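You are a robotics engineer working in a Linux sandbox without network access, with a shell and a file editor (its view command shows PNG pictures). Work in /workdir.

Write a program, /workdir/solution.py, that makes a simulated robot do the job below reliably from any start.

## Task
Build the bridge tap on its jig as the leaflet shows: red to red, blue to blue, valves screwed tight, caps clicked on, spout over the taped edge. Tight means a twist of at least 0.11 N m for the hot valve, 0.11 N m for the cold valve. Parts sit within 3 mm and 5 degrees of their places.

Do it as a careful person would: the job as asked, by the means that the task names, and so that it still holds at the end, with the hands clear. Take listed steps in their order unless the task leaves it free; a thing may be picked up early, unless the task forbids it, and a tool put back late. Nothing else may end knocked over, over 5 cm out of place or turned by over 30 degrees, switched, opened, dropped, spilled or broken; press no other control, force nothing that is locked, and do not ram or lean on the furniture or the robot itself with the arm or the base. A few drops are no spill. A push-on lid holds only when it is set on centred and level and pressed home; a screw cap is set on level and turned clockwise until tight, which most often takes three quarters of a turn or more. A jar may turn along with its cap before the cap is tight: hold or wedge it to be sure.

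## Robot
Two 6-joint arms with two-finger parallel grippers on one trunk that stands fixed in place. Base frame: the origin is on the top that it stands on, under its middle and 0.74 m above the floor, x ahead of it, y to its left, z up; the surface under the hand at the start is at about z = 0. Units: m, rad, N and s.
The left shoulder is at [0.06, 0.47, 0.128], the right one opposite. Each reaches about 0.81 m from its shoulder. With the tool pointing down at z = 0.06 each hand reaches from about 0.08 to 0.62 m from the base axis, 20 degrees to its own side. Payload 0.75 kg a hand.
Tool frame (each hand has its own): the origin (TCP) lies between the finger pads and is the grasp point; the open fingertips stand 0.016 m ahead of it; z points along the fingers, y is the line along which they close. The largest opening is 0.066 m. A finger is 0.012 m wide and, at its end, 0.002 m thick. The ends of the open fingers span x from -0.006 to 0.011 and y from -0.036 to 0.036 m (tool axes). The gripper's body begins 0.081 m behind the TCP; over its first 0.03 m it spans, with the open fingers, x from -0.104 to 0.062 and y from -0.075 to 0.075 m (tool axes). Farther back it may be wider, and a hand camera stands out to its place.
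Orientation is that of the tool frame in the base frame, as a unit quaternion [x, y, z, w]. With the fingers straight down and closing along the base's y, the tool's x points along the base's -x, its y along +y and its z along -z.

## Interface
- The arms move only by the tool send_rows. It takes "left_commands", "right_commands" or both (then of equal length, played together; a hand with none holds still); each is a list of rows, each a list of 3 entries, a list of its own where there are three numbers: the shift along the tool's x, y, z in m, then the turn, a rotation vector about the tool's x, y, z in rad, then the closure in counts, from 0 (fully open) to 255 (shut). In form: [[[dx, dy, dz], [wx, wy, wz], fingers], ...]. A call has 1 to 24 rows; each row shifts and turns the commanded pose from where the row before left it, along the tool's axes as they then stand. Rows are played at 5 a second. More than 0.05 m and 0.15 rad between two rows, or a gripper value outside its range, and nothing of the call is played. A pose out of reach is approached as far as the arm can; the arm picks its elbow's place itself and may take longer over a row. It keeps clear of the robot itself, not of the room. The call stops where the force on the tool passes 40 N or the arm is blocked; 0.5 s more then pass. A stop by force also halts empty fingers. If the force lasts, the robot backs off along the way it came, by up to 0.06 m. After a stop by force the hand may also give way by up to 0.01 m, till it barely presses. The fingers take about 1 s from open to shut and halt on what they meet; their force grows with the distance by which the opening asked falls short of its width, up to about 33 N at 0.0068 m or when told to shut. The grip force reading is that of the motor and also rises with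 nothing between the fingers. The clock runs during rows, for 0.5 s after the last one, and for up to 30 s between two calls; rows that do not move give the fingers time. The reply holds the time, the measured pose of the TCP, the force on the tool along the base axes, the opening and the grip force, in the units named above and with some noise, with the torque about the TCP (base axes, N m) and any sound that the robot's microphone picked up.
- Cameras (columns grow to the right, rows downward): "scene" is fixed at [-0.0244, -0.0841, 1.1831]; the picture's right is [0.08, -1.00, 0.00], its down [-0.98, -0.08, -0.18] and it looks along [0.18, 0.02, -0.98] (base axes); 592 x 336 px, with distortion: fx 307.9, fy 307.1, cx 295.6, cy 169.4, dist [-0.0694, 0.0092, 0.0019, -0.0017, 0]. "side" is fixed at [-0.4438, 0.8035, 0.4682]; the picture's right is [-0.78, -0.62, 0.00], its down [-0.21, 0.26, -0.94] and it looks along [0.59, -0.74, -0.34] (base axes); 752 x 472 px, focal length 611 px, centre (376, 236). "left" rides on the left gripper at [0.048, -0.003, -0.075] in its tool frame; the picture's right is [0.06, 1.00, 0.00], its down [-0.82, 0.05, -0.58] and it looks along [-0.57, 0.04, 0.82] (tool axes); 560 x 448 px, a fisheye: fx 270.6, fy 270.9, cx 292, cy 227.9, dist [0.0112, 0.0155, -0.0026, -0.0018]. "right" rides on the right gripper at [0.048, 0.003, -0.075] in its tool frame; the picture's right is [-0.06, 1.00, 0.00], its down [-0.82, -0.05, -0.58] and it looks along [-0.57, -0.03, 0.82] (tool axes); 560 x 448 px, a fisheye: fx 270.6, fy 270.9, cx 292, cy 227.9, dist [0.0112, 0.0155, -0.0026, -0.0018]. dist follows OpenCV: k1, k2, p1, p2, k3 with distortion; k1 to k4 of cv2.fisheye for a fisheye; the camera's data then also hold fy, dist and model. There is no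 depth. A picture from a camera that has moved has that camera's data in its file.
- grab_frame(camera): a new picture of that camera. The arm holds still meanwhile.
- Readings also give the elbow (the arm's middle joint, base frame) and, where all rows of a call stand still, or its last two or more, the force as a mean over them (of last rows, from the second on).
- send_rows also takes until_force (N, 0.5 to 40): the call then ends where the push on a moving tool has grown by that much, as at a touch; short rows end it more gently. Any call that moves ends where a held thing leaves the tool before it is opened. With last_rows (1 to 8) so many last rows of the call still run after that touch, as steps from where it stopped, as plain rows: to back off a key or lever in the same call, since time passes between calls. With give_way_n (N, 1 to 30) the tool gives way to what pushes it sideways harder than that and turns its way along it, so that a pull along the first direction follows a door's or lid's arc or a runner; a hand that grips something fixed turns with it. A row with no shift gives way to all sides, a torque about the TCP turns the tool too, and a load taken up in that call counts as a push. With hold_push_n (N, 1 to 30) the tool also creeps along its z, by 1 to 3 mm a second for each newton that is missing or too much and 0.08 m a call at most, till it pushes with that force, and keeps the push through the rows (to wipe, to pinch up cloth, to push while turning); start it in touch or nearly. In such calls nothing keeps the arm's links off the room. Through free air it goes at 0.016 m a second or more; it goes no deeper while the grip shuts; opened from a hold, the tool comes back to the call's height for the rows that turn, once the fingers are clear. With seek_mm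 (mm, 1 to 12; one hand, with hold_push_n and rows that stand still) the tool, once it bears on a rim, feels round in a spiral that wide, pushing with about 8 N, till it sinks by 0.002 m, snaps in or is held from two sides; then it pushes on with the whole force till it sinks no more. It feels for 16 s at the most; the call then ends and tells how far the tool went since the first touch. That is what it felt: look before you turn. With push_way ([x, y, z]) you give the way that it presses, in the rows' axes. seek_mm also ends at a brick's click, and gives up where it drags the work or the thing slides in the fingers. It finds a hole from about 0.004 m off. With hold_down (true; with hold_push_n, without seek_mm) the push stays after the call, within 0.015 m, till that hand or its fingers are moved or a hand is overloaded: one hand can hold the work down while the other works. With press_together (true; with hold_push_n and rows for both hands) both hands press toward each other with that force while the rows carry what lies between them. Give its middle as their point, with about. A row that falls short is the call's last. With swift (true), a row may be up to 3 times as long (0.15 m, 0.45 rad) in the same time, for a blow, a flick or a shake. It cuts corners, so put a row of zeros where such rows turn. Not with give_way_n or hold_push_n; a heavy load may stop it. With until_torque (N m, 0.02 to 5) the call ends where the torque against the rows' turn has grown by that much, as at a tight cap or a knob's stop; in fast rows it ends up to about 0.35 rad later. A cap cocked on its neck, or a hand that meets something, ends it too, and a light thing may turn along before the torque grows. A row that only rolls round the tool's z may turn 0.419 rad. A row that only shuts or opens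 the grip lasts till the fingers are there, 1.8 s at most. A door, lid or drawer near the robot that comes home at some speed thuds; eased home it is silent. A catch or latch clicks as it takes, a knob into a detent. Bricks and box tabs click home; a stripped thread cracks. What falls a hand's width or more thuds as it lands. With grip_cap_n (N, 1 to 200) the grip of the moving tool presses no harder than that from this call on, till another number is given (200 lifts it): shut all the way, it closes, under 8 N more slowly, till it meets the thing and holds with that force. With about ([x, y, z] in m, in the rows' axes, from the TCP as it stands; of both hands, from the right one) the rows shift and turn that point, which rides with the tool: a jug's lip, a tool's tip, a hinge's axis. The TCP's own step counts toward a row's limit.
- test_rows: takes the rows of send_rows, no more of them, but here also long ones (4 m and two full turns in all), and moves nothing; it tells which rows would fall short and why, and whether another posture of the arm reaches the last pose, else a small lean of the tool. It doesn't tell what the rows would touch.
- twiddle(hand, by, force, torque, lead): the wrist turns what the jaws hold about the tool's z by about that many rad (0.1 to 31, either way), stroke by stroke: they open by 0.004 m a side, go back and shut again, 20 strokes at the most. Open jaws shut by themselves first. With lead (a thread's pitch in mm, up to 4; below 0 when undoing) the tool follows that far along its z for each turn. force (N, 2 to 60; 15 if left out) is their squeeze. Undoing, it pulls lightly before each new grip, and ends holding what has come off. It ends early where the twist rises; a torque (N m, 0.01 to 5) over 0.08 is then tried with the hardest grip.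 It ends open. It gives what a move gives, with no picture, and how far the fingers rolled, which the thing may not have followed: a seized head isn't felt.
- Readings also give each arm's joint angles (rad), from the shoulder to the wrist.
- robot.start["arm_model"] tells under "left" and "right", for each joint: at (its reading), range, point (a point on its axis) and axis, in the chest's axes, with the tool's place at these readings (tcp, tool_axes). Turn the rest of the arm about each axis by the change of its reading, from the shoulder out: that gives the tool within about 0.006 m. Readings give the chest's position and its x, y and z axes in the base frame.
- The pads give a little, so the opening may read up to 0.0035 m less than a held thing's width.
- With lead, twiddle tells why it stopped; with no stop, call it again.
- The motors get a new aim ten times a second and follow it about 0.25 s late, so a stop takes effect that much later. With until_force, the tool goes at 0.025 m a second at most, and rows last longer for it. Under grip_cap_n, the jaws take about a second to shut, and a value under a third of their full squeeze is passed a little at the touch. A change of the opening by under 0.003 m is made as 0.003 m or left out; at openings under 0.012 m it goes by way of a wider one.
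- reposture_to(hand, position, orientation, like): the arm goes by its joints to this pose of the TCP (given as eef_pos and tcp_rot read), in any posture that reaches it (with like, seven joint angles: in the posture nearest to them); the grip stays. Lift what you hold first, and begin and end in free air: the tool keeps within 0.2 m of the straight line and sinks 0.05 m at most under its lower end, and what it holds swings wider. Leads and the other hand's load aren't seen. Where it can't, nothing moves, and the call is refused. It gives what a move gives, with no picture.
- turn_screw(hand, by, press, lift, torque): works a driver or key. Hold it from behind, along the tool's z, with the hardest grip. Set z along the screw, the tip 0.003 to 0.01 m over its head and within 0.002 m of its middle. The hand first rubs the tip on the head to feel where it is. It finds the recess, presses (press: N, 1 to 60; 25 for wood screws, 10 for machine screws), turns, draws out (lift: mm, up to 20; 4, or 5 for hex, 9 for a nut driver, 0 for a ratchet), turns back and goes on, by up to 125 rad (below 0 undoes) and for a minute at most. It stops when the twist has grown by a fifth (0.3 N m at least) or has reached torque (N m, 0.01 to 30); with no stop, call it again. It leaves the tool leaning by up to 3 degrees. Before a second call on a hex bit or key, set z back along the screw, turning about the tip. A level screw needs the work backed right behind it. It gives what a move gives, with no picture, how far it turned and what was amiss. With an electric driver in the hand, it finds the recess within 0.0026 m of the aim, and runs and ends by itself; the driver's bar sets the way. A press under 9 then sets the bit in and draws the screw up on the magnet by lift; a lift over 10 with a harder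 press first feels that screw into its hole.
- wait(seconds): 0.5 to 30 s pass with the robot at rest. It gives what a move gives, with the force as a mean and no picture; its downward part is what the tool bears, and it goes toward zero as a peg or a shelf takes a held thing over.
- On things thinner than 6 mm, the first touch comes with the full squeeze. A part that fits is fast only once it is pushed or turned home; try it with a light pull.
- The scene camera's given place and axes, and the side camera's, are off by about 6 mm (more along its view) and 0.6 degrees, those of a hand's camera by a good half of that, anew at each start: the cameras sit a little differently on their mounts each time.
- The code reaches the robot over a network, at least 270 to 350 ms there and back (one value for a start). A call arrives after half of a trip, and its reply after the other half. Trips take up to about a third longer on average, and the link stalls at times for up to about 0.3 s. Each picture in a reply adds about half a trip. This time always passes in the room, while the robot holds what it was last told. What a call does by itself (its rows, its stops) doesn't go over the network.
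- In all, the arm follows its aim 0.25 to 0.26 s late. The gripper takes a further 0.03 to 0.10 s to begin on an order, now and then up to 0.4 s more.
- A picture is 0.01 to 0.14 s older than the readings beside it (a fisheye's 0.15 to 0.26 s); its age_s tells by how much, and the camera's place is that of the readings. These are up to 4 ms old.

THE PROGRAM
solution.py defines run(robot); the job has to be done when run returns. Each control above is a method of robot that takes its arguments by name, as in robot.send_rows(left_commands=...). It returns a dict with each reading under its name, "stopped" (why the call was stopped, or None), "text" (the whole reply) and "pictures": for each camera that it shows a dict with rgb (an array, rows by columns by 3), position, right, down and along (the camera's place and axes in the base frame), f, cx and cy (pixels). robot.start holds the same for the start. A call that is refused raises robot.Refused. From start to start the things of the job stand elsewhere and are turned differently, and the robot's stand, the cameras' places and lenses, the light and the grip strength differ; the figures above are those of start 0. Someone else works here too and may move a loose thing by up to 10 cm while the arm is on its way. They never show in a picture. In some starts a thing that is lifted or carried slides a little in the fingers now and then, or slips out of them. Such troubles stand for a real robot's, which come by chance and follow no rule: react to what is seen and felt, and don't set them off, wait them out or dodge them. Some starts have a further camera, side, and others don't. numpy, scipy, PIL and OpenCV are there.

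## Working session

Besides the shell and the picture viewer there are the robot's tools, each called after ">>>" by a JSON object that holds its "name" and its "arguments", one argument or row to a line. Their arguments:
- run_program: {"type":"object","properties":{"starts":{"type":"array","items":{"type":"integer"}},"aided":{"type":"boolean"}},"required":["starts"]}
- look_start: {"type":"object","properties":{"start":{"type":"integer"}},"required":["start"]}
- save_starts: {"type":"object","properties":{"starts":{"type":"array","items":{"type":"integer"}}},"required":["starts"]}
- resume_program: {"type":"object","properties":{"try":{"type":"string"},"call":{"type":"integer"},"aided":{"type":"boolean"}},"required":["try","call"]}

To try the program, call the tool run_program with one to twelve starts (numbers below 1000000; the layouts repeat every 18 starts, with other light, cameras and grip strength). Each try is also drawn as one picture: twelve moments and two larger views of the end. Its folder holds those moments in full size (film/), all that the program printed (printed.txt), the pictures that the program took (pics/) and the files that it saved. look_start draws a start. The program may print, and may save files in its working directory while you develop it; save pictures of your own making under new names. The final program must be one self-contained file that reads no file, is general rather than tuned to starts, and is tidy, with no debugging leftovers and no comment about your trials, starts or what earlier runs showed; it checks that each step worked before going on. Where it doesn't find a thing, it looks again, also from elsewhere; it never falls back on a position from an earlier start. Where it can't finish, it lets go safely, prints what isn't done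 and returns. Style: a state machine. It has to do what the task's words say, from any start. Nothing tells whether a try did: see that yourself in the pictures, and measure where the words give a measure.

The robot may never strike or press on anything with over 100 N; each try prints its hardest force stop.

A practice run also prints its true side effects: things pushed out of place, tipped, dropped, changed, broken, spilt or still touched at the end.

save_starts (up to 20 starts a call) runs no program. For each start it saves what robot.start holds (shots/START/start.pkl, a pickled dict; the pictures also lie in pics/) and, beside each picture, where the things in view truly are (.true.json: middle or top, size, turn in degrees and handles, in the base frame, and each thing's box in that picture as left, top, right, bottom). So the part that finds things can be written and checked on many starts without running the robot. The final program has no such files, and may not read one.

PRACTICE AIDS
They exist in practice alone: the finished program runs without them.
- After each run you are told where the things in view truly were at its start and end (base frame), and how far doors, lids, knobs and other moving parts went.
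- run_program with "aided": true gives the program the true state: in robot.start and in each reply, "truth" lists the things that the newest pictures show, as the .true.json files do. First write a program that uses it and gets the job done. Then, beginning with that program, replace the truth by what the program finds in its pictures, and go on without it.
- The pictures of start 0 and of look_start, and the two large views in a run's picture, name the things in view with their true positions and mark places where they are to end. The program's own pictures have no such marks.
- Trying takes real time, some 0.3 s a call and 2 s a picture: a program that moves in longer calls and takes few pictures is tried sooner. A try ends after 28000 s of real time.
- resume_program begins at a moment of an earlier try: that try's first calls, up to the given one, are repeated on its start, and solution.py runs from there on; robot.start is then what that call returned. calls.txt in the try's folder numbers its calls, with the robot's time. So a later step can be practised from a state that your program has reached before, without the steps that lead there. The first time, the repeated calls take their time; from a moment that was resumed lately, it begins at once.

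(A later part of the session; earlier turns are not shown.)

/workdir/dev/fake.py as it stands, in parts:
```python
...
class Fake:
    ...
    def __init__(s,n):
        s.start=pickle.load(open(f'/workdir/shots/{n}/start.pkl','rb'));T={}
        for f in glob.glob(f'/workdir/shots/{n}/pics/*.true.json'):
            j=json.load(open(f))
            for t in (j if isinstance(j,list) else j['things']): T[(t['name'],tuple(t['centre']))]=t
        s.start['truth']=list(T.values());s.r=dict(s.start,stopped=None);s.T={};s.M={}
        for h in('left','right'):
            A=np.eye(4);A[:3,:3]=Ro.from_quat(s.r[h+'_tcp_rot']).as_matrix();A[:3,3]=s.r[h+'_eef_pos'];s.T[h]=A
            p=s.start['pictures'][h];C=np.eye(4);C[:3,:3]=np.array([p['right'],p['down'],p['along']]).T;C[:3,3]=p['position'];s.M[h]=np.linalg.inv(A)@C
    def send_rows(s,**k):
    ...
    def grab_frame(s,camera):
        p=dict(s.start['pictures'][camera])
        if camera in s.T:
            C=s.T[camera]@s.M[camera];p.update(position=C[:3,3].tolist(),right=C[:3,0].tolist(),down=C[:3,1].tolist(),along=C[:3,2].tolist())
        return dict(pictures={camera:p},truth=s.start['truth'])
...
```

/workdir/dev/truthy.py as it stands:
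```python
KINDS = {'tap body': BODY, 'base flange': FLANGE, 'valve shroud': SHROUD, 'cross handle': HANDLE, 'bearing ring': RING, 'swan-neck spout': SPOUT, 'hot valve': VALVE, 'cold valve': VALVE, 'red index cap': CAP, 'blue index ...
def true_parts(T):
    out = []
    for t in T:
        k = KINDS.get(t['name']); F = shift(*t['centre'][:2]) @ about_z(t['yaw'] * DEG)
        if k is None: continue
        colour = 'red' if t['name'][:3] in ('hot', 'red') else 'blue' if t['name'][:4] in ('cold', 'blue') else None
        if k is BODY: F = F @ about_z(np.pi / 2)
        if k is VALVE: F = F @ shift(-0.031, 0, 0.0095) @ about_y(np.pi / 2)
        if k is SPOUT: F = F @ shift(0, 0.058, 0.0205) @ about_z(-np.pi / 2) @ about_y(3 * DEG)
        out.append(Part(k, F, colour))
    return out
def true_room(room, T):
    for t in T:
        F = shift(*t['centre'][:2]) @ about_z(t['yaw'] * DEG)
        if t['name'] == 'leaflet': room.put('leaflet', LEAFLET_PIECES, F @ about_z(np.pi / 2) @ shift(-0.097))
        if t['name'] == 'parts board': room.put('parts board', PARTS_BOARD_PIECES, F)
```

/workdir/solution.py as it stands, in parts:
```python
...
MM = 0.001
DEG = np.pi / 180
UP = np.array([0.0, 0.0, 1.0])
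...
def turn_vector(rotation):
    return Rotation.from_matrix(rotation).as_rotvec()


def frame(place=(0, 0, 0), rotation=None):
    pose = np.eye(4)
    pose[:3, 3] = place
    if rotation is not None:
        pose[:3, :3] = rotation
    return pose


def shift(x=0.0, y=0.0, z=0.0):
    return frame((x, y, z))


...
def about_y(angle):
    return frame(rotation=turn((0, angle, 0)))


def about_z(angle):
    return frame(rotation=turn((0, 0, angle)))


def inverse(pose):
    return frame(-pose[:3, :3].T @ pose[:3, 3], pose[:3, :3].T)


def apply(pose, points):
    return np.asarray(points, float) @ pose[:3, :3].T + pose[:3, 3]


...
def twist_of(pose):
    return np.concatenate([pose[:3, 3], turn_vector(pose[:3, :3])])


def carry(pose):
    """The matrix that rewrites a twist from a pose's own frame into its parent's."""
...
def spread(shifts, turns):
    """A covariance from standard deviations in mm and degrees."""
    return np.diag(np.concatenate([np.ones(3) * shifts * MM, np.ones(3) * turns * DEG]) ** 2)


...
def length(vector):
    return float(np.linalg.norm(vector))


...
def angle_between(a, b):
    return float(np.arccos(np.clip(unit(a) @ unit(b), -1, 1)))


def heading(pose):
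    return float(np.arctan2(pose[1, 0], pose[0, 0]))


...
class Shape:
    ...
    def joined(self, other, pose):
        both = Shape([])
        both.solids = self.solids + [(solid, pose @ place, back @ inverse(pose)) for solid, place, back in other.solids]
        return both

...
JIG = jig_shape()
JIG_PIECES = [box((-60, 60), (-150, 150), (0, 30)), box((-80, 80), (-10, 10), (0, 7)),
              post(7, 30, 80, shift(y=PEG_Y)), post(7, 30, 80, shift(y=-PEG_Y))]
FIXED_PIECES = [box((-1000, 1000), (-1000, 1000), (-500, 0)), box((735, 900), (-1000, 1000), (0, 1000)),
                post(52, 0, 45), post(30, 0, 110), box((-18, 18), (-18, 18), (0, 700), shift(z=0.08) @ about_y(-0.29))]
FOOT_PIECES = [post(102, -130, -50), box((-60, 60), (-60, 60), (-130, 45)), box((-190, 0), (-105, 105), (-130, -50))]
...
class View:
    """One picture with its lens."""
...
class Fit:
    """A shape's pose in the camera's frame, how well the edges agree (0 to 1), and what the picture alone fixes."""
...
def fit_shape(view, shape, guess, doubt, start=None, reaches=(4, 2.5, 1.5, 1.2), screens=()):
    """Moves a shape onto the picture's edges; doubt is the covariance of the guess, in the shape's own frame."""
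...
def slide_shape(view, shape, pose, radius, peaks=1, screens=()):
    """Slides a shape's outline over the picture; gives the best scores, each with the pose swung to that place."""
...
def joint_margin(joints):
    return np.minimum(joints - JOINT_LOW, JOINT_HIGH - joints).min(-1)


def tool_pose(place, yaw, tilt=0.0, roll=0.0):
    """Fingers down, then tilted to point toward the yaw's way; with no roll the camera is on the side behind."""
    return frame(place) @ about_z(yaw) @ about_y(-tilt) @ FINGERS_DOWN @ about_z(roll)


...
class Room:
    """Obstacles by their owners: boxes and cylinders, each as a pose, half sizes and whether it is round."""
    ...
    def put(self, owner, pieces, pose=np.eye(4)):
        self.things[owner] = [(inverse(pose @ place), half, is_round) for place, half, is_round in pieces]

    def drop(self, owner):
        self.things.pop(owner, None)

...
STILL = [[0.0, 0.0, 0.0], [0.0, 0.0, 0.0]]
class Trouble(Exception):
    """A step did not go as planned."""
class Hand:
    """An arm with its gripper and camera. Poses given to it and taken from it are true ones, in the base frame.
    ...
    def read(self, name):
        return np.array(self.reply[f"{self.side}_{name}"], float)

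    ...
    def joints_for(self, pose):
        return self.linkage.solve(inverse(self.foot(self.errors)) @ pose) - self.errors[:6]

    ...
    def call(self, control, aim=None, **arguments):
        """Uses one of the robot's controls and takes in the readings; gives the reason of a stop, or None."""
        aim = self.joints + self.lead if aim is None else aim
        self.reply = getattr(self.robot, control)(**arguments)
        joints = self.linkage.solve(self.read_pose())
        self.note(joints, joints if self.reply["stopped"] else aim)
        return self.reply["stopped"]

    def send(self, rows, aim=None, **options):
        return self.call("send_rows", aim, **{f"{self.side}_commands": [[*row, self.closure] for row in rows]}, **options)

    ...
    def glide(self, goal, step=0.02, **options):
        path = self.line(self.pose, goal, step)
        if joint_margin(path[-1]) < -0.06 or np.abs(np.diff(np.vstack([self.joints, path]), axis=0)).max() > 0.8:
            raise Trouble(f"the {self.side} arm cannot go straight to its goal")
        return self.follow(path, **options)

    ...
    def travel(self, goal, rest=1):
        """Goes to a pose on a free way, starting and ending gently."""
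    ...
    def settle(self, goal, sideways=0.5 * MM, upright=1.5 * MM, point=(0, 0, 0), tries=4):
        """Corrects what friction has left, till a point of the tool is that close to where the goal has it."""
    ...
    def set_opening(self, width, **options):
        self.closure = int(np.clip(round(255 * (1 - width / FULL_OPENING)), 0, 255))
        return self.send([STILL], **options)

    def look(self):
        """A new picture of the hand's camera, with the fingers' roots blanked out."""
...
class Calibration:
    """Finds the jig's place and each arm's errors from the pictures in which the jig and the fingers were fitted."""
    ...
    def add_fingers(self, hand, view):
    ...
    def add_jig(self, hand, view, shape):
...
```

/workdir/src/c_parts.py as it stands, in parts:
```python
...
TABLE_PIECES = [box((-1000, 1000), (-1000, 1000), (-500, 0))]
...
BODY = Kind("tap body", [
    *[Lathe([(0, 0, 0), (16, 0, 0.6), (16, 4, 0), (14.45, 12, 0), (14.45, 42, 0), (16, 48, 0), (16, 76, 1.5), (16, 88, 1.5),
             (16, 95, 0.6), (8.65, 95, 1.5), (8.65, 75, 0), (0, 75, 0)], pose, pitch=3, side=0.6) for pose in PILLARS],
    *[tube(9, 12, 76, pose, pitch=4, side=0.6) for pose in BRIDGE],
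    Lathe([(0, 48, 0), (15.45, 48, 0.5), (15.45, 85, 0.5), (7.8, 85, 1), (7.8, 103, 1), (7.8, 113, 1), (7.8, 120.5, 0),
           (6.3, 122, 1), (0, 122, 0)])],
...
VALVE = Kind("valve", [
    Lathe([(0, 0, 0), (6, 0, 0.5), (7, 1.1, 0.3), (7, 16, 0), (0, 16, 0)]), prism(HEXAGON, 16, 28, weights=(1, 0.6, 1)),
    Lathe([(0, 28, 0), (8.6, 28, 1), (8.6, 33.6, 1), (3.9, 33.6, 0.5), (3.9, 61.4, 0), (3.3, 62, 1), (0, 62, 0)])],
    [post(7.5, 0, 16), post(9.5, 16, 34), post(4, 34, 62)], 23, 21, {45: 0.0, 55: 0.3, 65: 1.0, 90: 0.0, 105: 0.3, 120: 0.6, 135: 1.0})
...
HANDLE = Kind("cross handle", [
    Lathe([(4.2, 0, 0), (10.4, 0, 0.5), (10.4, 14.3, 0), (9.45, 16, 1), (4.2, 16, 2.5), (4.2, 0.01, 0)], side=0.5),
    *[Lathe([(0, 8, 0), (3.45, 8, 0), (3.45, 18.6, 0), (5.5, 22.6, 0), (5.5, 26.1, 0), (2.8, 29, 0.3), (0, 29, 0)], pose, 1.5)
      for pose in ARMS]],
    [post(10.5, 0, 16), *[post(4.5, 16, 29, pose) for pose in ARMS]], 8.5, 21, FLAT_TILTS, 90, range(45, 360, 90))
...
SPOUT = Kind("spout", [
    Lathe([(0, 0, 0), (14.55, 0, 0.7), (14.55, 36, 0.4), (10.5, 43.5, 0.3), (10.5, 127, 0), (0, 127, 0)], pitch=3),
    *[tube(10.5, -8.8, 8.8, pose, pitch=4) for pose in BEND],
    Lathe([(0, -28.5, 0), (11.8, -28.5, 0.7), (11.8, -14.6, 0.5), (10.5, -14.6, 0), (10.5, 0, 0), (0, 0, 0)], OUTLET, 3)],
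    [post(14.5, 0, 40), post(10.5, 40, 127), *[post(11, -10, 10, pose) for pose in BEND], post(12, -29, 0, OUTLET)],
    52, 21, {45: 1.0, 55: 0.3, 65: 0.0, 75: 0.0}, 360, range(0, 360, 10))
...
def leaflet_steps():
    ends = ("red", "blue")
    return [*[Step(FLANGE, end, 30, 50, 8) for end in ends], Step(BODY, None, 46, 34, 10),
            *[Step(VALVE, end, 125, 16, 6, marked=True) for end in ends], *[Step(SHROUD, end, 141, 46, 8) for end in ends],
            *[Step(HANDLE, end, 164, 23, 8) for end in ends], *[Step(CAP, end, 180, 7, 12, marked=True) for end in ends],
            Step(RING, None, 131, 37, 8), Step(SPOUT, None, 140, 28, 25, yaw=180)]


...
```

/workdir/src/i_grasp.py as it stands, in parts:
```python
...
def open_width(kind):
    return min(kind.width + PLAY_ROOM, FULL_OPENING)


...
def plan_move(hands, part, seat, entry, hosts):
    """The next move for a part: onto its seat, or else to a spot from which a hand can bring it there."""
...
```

```bash
cd /workdir/src; cat > h_sight.py <<'E'


# ---------------------------------------------------------------- measuring a part whose place is roughly known

def doubt_about(pivot, pose, shifts, turns):
    """A covariance in a shape's own frame, from standard deviations along and about the axes of a pivot."""
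    matrix = carry(inverse(pose) @ pivot)
    return matrix @ spread(np.array(shifts), np.array(turns)) @ matrix.T


def search_shape(view, shape, guess, doubt, radius, starts=None, screens=()):
    """The best fit of a shape near a guess in the camera's frame, sliding it up to so many pixels first."""
    screens = [*view.screens, *screens]
    hits = [hit for start in starts or [guess] for hit in slide_shape(view, shape, start, radius, 2, screens)]
    fits = [fit_shape(view, shape, guess, doubt, start, (5, 3.5, 2.5, 1.5, 1.2), screens)
            for _, start in sorted(hits, key=lambda hit: -hit[0])[:3]]
    return max(fits, key=lambda fit: fit.score - 0.004 * fit.surprise ** 2, default=Fit(guess))


def sight_resting(view, part, stray=8):
    """Fits a part that rests on the table or on its board; gives its pose in the base frame and the fit."""
    kind, back = part.kind, inverse(view.pose)
    pivot = frame(apply(part.pose, UP * kind.grip))
    lean, rise = {VALVE: (3, 1.5), SPOUT: (1.5, 1.5)}.get(kind, (0.3, 0.7))
    doubt = doubt_about(pivot, part.pose, (stray, stray, rise), (lean, lean, 8))
    yaws = (-16, -8, 0, 8, 16) if kind in (VALVE, HANDLE) else (-3, 0, 3) if kind.symmetry else (0,)
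    starts = [back @ pivot @ about_z(yaw * DEG) @ inverse(pivot) @ part.pose for yaw in yaws]
    radius = 2.5 * stray * MM * view.focal[0] / length(apply(back, pivot[:3, 3]))
    fit = search_shape(view, kind.shape, back @ part.pose, doubt, radius, starts)
    return view.pose @ fit.pose, fit


def sight_held(view, hand, part, held):
    """Fits the part between the fingers; gives its pose in the tool's frame and the fit."""
    back = inverse(hand.mount)
    doubt = doubt_about(frame(PINCH), held, (2.5, 0.6, 2.5), (1.5, 5, 3))
    starts = [back @ frame(PINCH) @ about_y(angle * DEG) @ frame(-PINCH) @ held for angle in (-10, -5, 0, 5, 10)]
    fit = search_shape(view, part.kind.shape, back @ held, doubt, 18, starts)
    return hand.mount @ fit.pose, fit


def sight_assembly(view, shape, pose, site, screens=()):
    """Fits the jig with what is on it; gives its pose in the base frame as seen from here, and the fit."""
    doubt = doubt_about(site, pose, (1.2, 1.2, 0.8), (0.15, 0.15, 0.15))
    fit = search_shape(view, shape, inverse(view.pose) @ pose, doubt, 6, screens=screens)
    return view.pose @ fit.pose, fit
E
cat > k_job.py <<'E'


# ---------------------------------------------------------------- the job, as a state machine

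JIG_VIEWS = [(-0.03, 0.12, 0.26, -60, 10, 0), (0.02, 0.17, 0.25, -60, 10, -65), (-0.08, 0.06, 0.25, -60, 15, -100),
             (-0.05, 0.0, 0.2, -20, 35, 0), (0.03, 0.03, 0.2, -70, 40, -10), (0.0, 0.07, 0.2, -100, 30, 20),
             (0.02, 0.12, 0.25, -70, 0, 50), (-0.1, 0.15, 0.25, -50, -5, 0)]
HOVER = 0.025
VALVE_PITCH = 1.5
TIGHT = 0.25


class Job:
    """Each state is a method that does one thing, checks it and gives the next state."""

    def __init__(self, robot):
        self.robot, self.room = robot, Room()
        self.room.put("table", TABLE_PIECES)
        self.room.put("fixtures", FIXED_PIECES)
        self.hands = [Hand(robot, side, self.room) for side in ("left", "right")]
        for hand in self.hands:
            self.room.put(hand, FOOT_PIECES, frame(hand.linkage.shoulder))
        self.steps, self.parts = leaflet_steps(), []
        self.jig = self.step = self.move = self.held = self.hand = None

    def run(self):
        state = self.prepare
        while state:
            state = state()

    # ---- helpers

    @property
    def part(self):
        return self.step.part

    def place(self, part, pose):
        part.pose = pose
        self.room.put(part, part.kind.pieces, pose)

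    def park(self, hand):
        goal = tool_pose((0.28, np.sign(hand.linkage.shoulder[1]) * 0.52, 0.3), 0)
        if length(hand.pose[:3, 3] - goal[:3, 3]) > 0.03:
            hand.travel(goal, rest=0)

    def use(self, hand):
        for other in self.hands:
            if other is not hand:
                self.park(other)
        self.hand = hand
        return hand

    def seated(self):
        return [step.part for step in self.steps if step.done]

    def hosts(self):
        seat = self.jig @ self.step.seat
        return ["jig"] + [part for part in self.seated() if part.kind is BODY or length(part.pose[:2, 3] - seat[:2, 3]) < 0.02]

    def assembly(self):
        shape = JIG
        for part in self.seated():
            shape = shape.joined(part.kind.shape, inverse(self.jig) @ part.pose)
        return shape

    # ---- states

    def prepare(self):
        for hand in self.hands:
            self.park(hand)
        view = View(self.robot.grab_frame(camera="scene")["pictures"]["scene"])
        self.find_furniture(view)
        hits = [hit for yaw in np.arange(-12, 13, 3) * DEG
                for hit in slide_shape(view, JIG, inverse(view.pose) @ shift(0.31, 0.02) @ about_z(yaw), 55)]
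        start = max(hits, key=lambda hit: hit[0])[1]
        pose = view.pose @ fit_shape(view, JIG, start, spread([30, 30, 10], [1, 1, 5])).pose
        self.jig = shift(*pose[:2, 3]) @ about_z(heading(pose))
        self.room.put("jig", JIG_PIECES, self.jig)
        return self.calibrate

    def calibrate(self):
        calibration = Calibration(self.hands, self.jig)
        for hand in self.hands:
            self.use(hand)
            side = np.sign(hand.linkage.shoulder[1])
            for x, y, z, yaw, tilt, roll in JIG_VIEWS:
                try:
                    hand.travel(tool_pose(apply(calibration.jig, (x, side * y, z)), side * yaw * DEG, tilt * DEG, side * roll * DEG))
                except Trouble:
                    continue
                view = hand.look()
                if len(calibration.mounts[hand]) < 2:
                    calibration.add_fingers(hand, view)
                calibration.add_jig(hand, view, JIG)
        self.jig = calibration.jig
        self.room.put("jig", JIG_PIECES, self.jig)
        return self.survey

    def choose(self):
        self.step = step = next((step for step in self.steps if not step.done), None)
        if step is None:
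            return self.finish
        fitting = [part for part in self.parts if (part.kind, part.colour) == (step.kind, step.colour) and part not in self.seated()]
        step.part = max(fitting, key=lambda part: part.pose[1, 3])
        return self.plan

    def plan(self):
        self.move = plan_move(self.hands, self.part, self.jig @ self.step.seat, self.step.entry, self.hosts())
        return self.approach

    def approach(self):
        hand, part = self.use(self.move.hand), self.part
        hand.set_opening(open_width(part.kind))
        hand.travel(part.pose @ self.move.grip @ shift(z=-STAND_OFF))
        pose, fit = sight_resting(hand.look(), part)
        if fit.score < 0.5:
            raise Trouble(f"the {part.kind.name} is not where it was")
        self.place(part, pose)
        return self.grasp

    def grasp(self):
        hand, part = self.hand, self.part
        goal = part.pose @ self.move.grip
        hand.glide(goal @ shift(z=-0.016), 0.012)
        hand.settle(goal @ shift(z=-0.016), 1.5 * MM, 3 * MM, PINCH, 2)
        hand.glide(goal, 0.006)
        hand.settle(goal, 1.5 * MM, 1 * MM, PINCH, 3)
        self.held = inverse(hand.pose) @ part.pose
        self.held[1, 3] -= apply(self.held, UP * part.kind.grip)[1]
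        hand.set_opening(0)
        if not -5 * MM < hand.opening - part.kind.width < 3 * MM:
            raise Trouble(f"the fingers missed the {part.kind.name}")
        self.room.drop(part)
        hand.load = [np.column_stack([apply(self.held, part.kind.balls[:, :3]), part.kind.balls[:, 3]])]
        hand.glide(shift(z=0.042) @ hand.pose, 0.012, rest=0)
        return self.bring if self.move.final else self.set_down

    def goal_tool(self, goal):
        """The tool's pose that has the held part at a goal, turned as planned as far as the part's symmetry allows."""
        planned = self.move.goal_grip @ self.held
        spin, period = np.arctan2(planned[1, 0] - planned[0, 1], planned[0, 0] + planned[1, 1]), self.part.kind.symmetry
        return goal @ about_z(np.round(spin / period) * period if period else spin) @ inverse(self.held)

    def set_down(self):
        hand, part = self.hand, self.part
        hand.travel(shift(z=0.03) @ self.goal_tool(self.move.goal))
        self.held, fit = sight_held(hand.look(), hand, part, self.held)
        goal = self.goal_tool(self.move.goal)
        hand.glide(shift(z=0.01) @ goal, 0.01)
        hand.glide(goal, 0.005)
        hand.settle(goal, 4 * MM, 1 * MM, PINCH, 3)
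        self.let_go()
        return self.plan

    def let_go(self):
        hand, part = self.hand, self.part
        self.place(part, hand.pose @ self.held)
        hand.load = []
        hand.set_opening(open_width(part.kind))
        hand.glide(hand.pose @ shift(z=-STAND_OFF), 0.012)

    def bring(self):
        hand, step = self.hand, self.step
        hand.travel(shift(z=step.entry + HOVER) @ self.goal_tool(self.jig @ step.seat))
        return self.align

    def align(self):
        hand, step, part = self.hand, self.step, self.part
        view = hand.look()
        self.held, fit = sight_held(view, hand, part, self.held)
        jig, fit = sight_assembly(view, self.assembly(), self.jig, self.jig @ step.seat, [(part.kind.shape, fit.pose)])
        self.seat = jig @ step.seat
        goal = self.goal_tool(self.seat)
        foot = self.held[:3, 3]
        hand.glide(shift(z=step.entry + 0.006) @ goal, 0.008)
        hand.settle(shift(z=step.entry + 0.004) @ goal, 0.5 * MM, 2.5 * MM, foot, 4)
        return self.insert

    def insert(self):
        hand, step = self.hand, self.step
        hand.send([STILL] * 3, hold_push_n=step.push, seek_mm=4, push_way=(-hand.pose[2, :3]).tolist())
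        self.let_go()
        return self.screw if step.kind is VALVE else self.check

    def screw(self):
        part = self.part
        seat = self.jig @ self.step.seat
        height = part.pose[2, 3] + 0.022
        goals = {hand: tool_pose((*seat[:2, 3], height + PINCH[2]), np.arctan2(*(seat[:3, 3] - hand.linkage.shoulder)[1::-1]))
                 for hand in self.hands}
        hand = self.use(max(self.hands, key=lambda hand: joint_margin(hand.joints_for(shift(z=0.04) @ goals[hand]))))
        hand.set_opening(0.036)
        hand.travel(shift(z=0.045) @ goals[hand])
        view = hand.look()
        jig, fit = sight_assembly(view, self.assembly(), self.jig, seat, [(VALVE.shape, inverse(view.pose) @ part.pose)])
        goal = frame(apply(jig @ inverse(self.jig), seat[:3, 3]) - seat[:3, 3]) @ goals[hand]
        hand.glide(goal, 0.01)
        hand.settle(goal, 0.7 * MM, 1 * MM, tries=4)
        for _ in range(3):
            hand.call("twiddle", hand=hand.side, by=20, force=15, torque=TIGHT, lead=VALVE_PITCH)
            if "tight" in hand.reply["text"] or hand.reply["stopped"]:
                break
        hand.set_opening(0.036)
        hand.glide(shift(z=0.045) @ hand.pose, 0.012)
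        return self.check

    def check(self):
        self.hand.look()
        self.place(self.part, self.jig @ self.step.seat)
        self.step.done = True
        return self.choose

    def finish(self):
        for hand in self.hands:
            self.park(hand)


def run(robot):
    Job(robot).run()
E
cd ../dev; cat > devlog.py <<'E'


import pickle, time, traceback
np.set_printoptions(precision=1, suppress=True, linewidth=200)
LOG = []
U6 = np.array([1e3] * 3 + [1 / DEG] * 3)
class Spy:
    def __init__(self, robot):
        self._r = robot; self.start = robot.start; self.Refused = robot.Refused; self.truth = robot.start.get('truth'); self.n = 0; self.t = 0; self.tag = ''
    def __getattr__(self, name):
        def f(**kw):
            r = getattr(self._r, name)(**kw); self.n += 1; self.t = r.get('time', self.t)
            if r.get('truth'): self.truth = r['truth']
            if name == 'grab_frame':
                p = dict(r['pictures'][kw['camera']]); p['png'] = cv2.imencode('.png', p.pop('rgb'))[1].tobytes()
                LOG.append(dict(n=self.n, kind='pic', cam=kw['camera'], pic=p, truth=r.get('truth'), tag=self.tag, fits=[]))
            else:
                LOG.append(dict(n=self.n, kind=name, kw=kw, tag=self.tag, r={k: v for k, v in r.items() if k not in ('pictures', 'truth')}))
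                h = kw.get('hand') or ('left' if 'left_commands' in kw else 'right')
                extra = [l for l in r['text'].split('\n') if not l.startswith(('time', 'left_', 'right_', 'chest')) and 'joints allow' not in l]
                opts = {k: (np.round(v, 2).tolist() if k != 'hand' else v) for k, v in kw.items() if not k.endswith('commands') and k != 'push_way'}
                if extra or opts or r['stopped']: say(f'  #{self.n} {name} {opts} stop={r["stopped"]} {extra} F={r[h + "_contact_force"]} w={r[h + "_grip_width"]}')
            return r
        return f
LINES = []
def say(*a): LINES.append(' '.join(map(str, a)))
_look = Hand.look
def _spy_look(self):
    v = _look(self); LOG[-1].update(pose=v.pose.copy(), joints=v.joints, opening=v.opening, mount=self.mount, errors=self.errors.copy()); v.entry = LOG[-1]; return v
Hand.look = _spy_look
_search = search_shape
def search_shape(view, shape, guess, doubt, radius, starts=None, screens=()):
    f = _search(view, shape, guess, doubt, radius, starts, screens)
    name = next((k.name for k in GRIPS if k.shape is shape), 'assembly')
    d = (view.pose @ f.pose)[:3, 3] - (view.pose @ guess)[:3, 3]
    if hasattr(view, 'entry'): view.entry['fits'].append(dict(name=name, pose=f.pose, guess=guess, score=f.score, doubt=doubt))
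    say(f'  #{LOG[-1]["n"]} fit {name} {f.score:.2f} n={f.count} sur={f.surprise:.1f} d={d * 1e3} r={turn_vector((view.pose @ f.pose @ inverse(view.pose @ guess))[:3, :3]) / DEG}')
    return f
_settle = Hand.settle
def _spy_settle(self, goal, sideways=0.5 * MM, upright=1.5 * MM, point=(0, 0, 0), tries=4):
    n = len(LOG); r = _settle(self, goal, sideways, upright, point, tries)
    say(f'  settle {len(LOG) - n}x', (apply(self.pose, point) - apply(goal, point)) * 1e3); return r
Hand.settle = _spy_settle
def spy_states(job, names):
    for name in names:
        def wrap_state(f=getattr(job, name), name=name):
            def g():
                job.robot.tag = name + ':' + (job.step.name if job.step else ''); n = len(LINES); say(f'[{job.robot.n} t={job.robot.t:.0f}] {job.robot.tag}')
                r = f()
                if name == 'plan': m = job.move; say(f'  {m.hand.side} tilt {angle_between(m.grip[:3, 2], -UP) / DEG:.0f}{"f" if m.grip[2, 0] > 0.01 else ""} price {m.price:.1f} final {m.final}')
                if name == 'grasp': say(f'  width {job.hand.opening * 1e3:.1f} F {job.hand.read("contact_force")}')
                if len(LINES) == n + 1: LINES.pop()
                return r
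            g.__name__ = name; return g
        setattr(job, name, wrap_state())
def dump(**extra):
    pickle.dump(dict(log=LOG, **extra), open('log.pkl', 'wb')); open('trace.txt', 'w').write('\n'.join(LINES) + '\n')
STATES = 'prepare calibrate survey choose plan approach grasp set_down bring align insert screw press check finish'.split()
E
cat > aided.py <<'E'
class DevJob(Job):
    def find_furniture(self, view):
        true_room(self.room, self.robot.start['truth'] + self.robot.truth); self.parts = true_parts(self.robot.truth)
        for p in self.parts: self.place(p, p.pose)
    def survey(self):
        for h in self.hands: self.park(h)
        self.robot.grab_frame(camera='scene'); say('jig', self.jig[:3, 3] * 1e3, *[h.errors * 1e3 for h in self.hands])
        return self.choose
    def plan(self):
        c = [p for p in true_parts(self.robot.truth) if (p.kind, p.colour) == (self.part.kind, self.part.colour)]
        return super().plan()
    def let_go(self):
        if self.move.final: say('  foot-seat', twist_of(inverse(self.seat) @ self.hand.pose @ self.held)[:3] * 1e3, 'lean %.1f' % (angle_between((self.hand.pose @ self.held)[:3, 2], UP) / DEG))
        super().let_go()
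    def check(self):
        r = super().check(); s = self.part.pose
        c = min(self.robot.truth, key=lambda t: (KINDS.get(t['name']) is not self.part.kind, length(np.array(t['centre'][:2]) - s[:2, 3])))
        say('  TRUTH', c['name'], np.array(c['centre']) * 1e3, c['foot_top_z'], 'yaw', c['yaw'], 'tilt', c['tilt'], 'seat', s[:3, 3] * 1e3)
        return r
def run(robot):
    job = DevJob(Spy(robot)); spy_states(job, [s for s in STATES if hasattr(job, s)])
    try: job.run()
    except Exception as e: say(traceback.format_exc()[-700:]); print('ENDED', job.robot.tag, repr(e))
    dump(jig=job.jig)
E
cat > mk.sh <<'E'
#!/bin/bash
cd /workdir; cat src/[a-z]_*.py dev/devlog.py dev/truthy.py dev/$1 > solution.py; python3 -m py_compile solution.py
E
./mk.sh aided.py; python3 fake.py 13; tail -20 /tmp/trace.txt
```

```text
ENDED approach:base flange (red) Trouble('the base flange is not where it was')
[36 t=58] survey:
jig [375.   10.6   0. ] [ 0.   0.   0.   0.   0.   0.   0.3 -5.2 -0.6  2.8  2.6 -0.2  0.   0.   0.   0.   0.   0. ] [  7.1  -4.8  -0.4 -17.2 119.6 -78.8  -3.2   1.7  -2.4   1.1  -2.1   2.4  -0.4   0.    1.3   0.2  -1.5   0.1]
[38 t=62] plan:base flange (red)
  left tilt 20f price 1.8 final True
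[38 t=62] approach:base flange (red)
  #41 fit base flange 0.19 n=148 sur=0.4 d=[-3.3 -0.7 -0. ] r=[ 0. -0. -0.]
Traceback (most recent call last):
  File "/workdir/solution.py", line 1406, in run
    try: job.run()
         ~~~~~~~^^
  File "/workdir/solution.py", line 1119, in run
    state = state()
  File "/workdir/solution.py", line 1358, in g
    r = f()
  File "/workdir/solution.py", line 1207, in approach
    raise Trouble(f"the {part.kind.name} is not where it was")
<run_path>.Trouble: the base flange is not where it was
```

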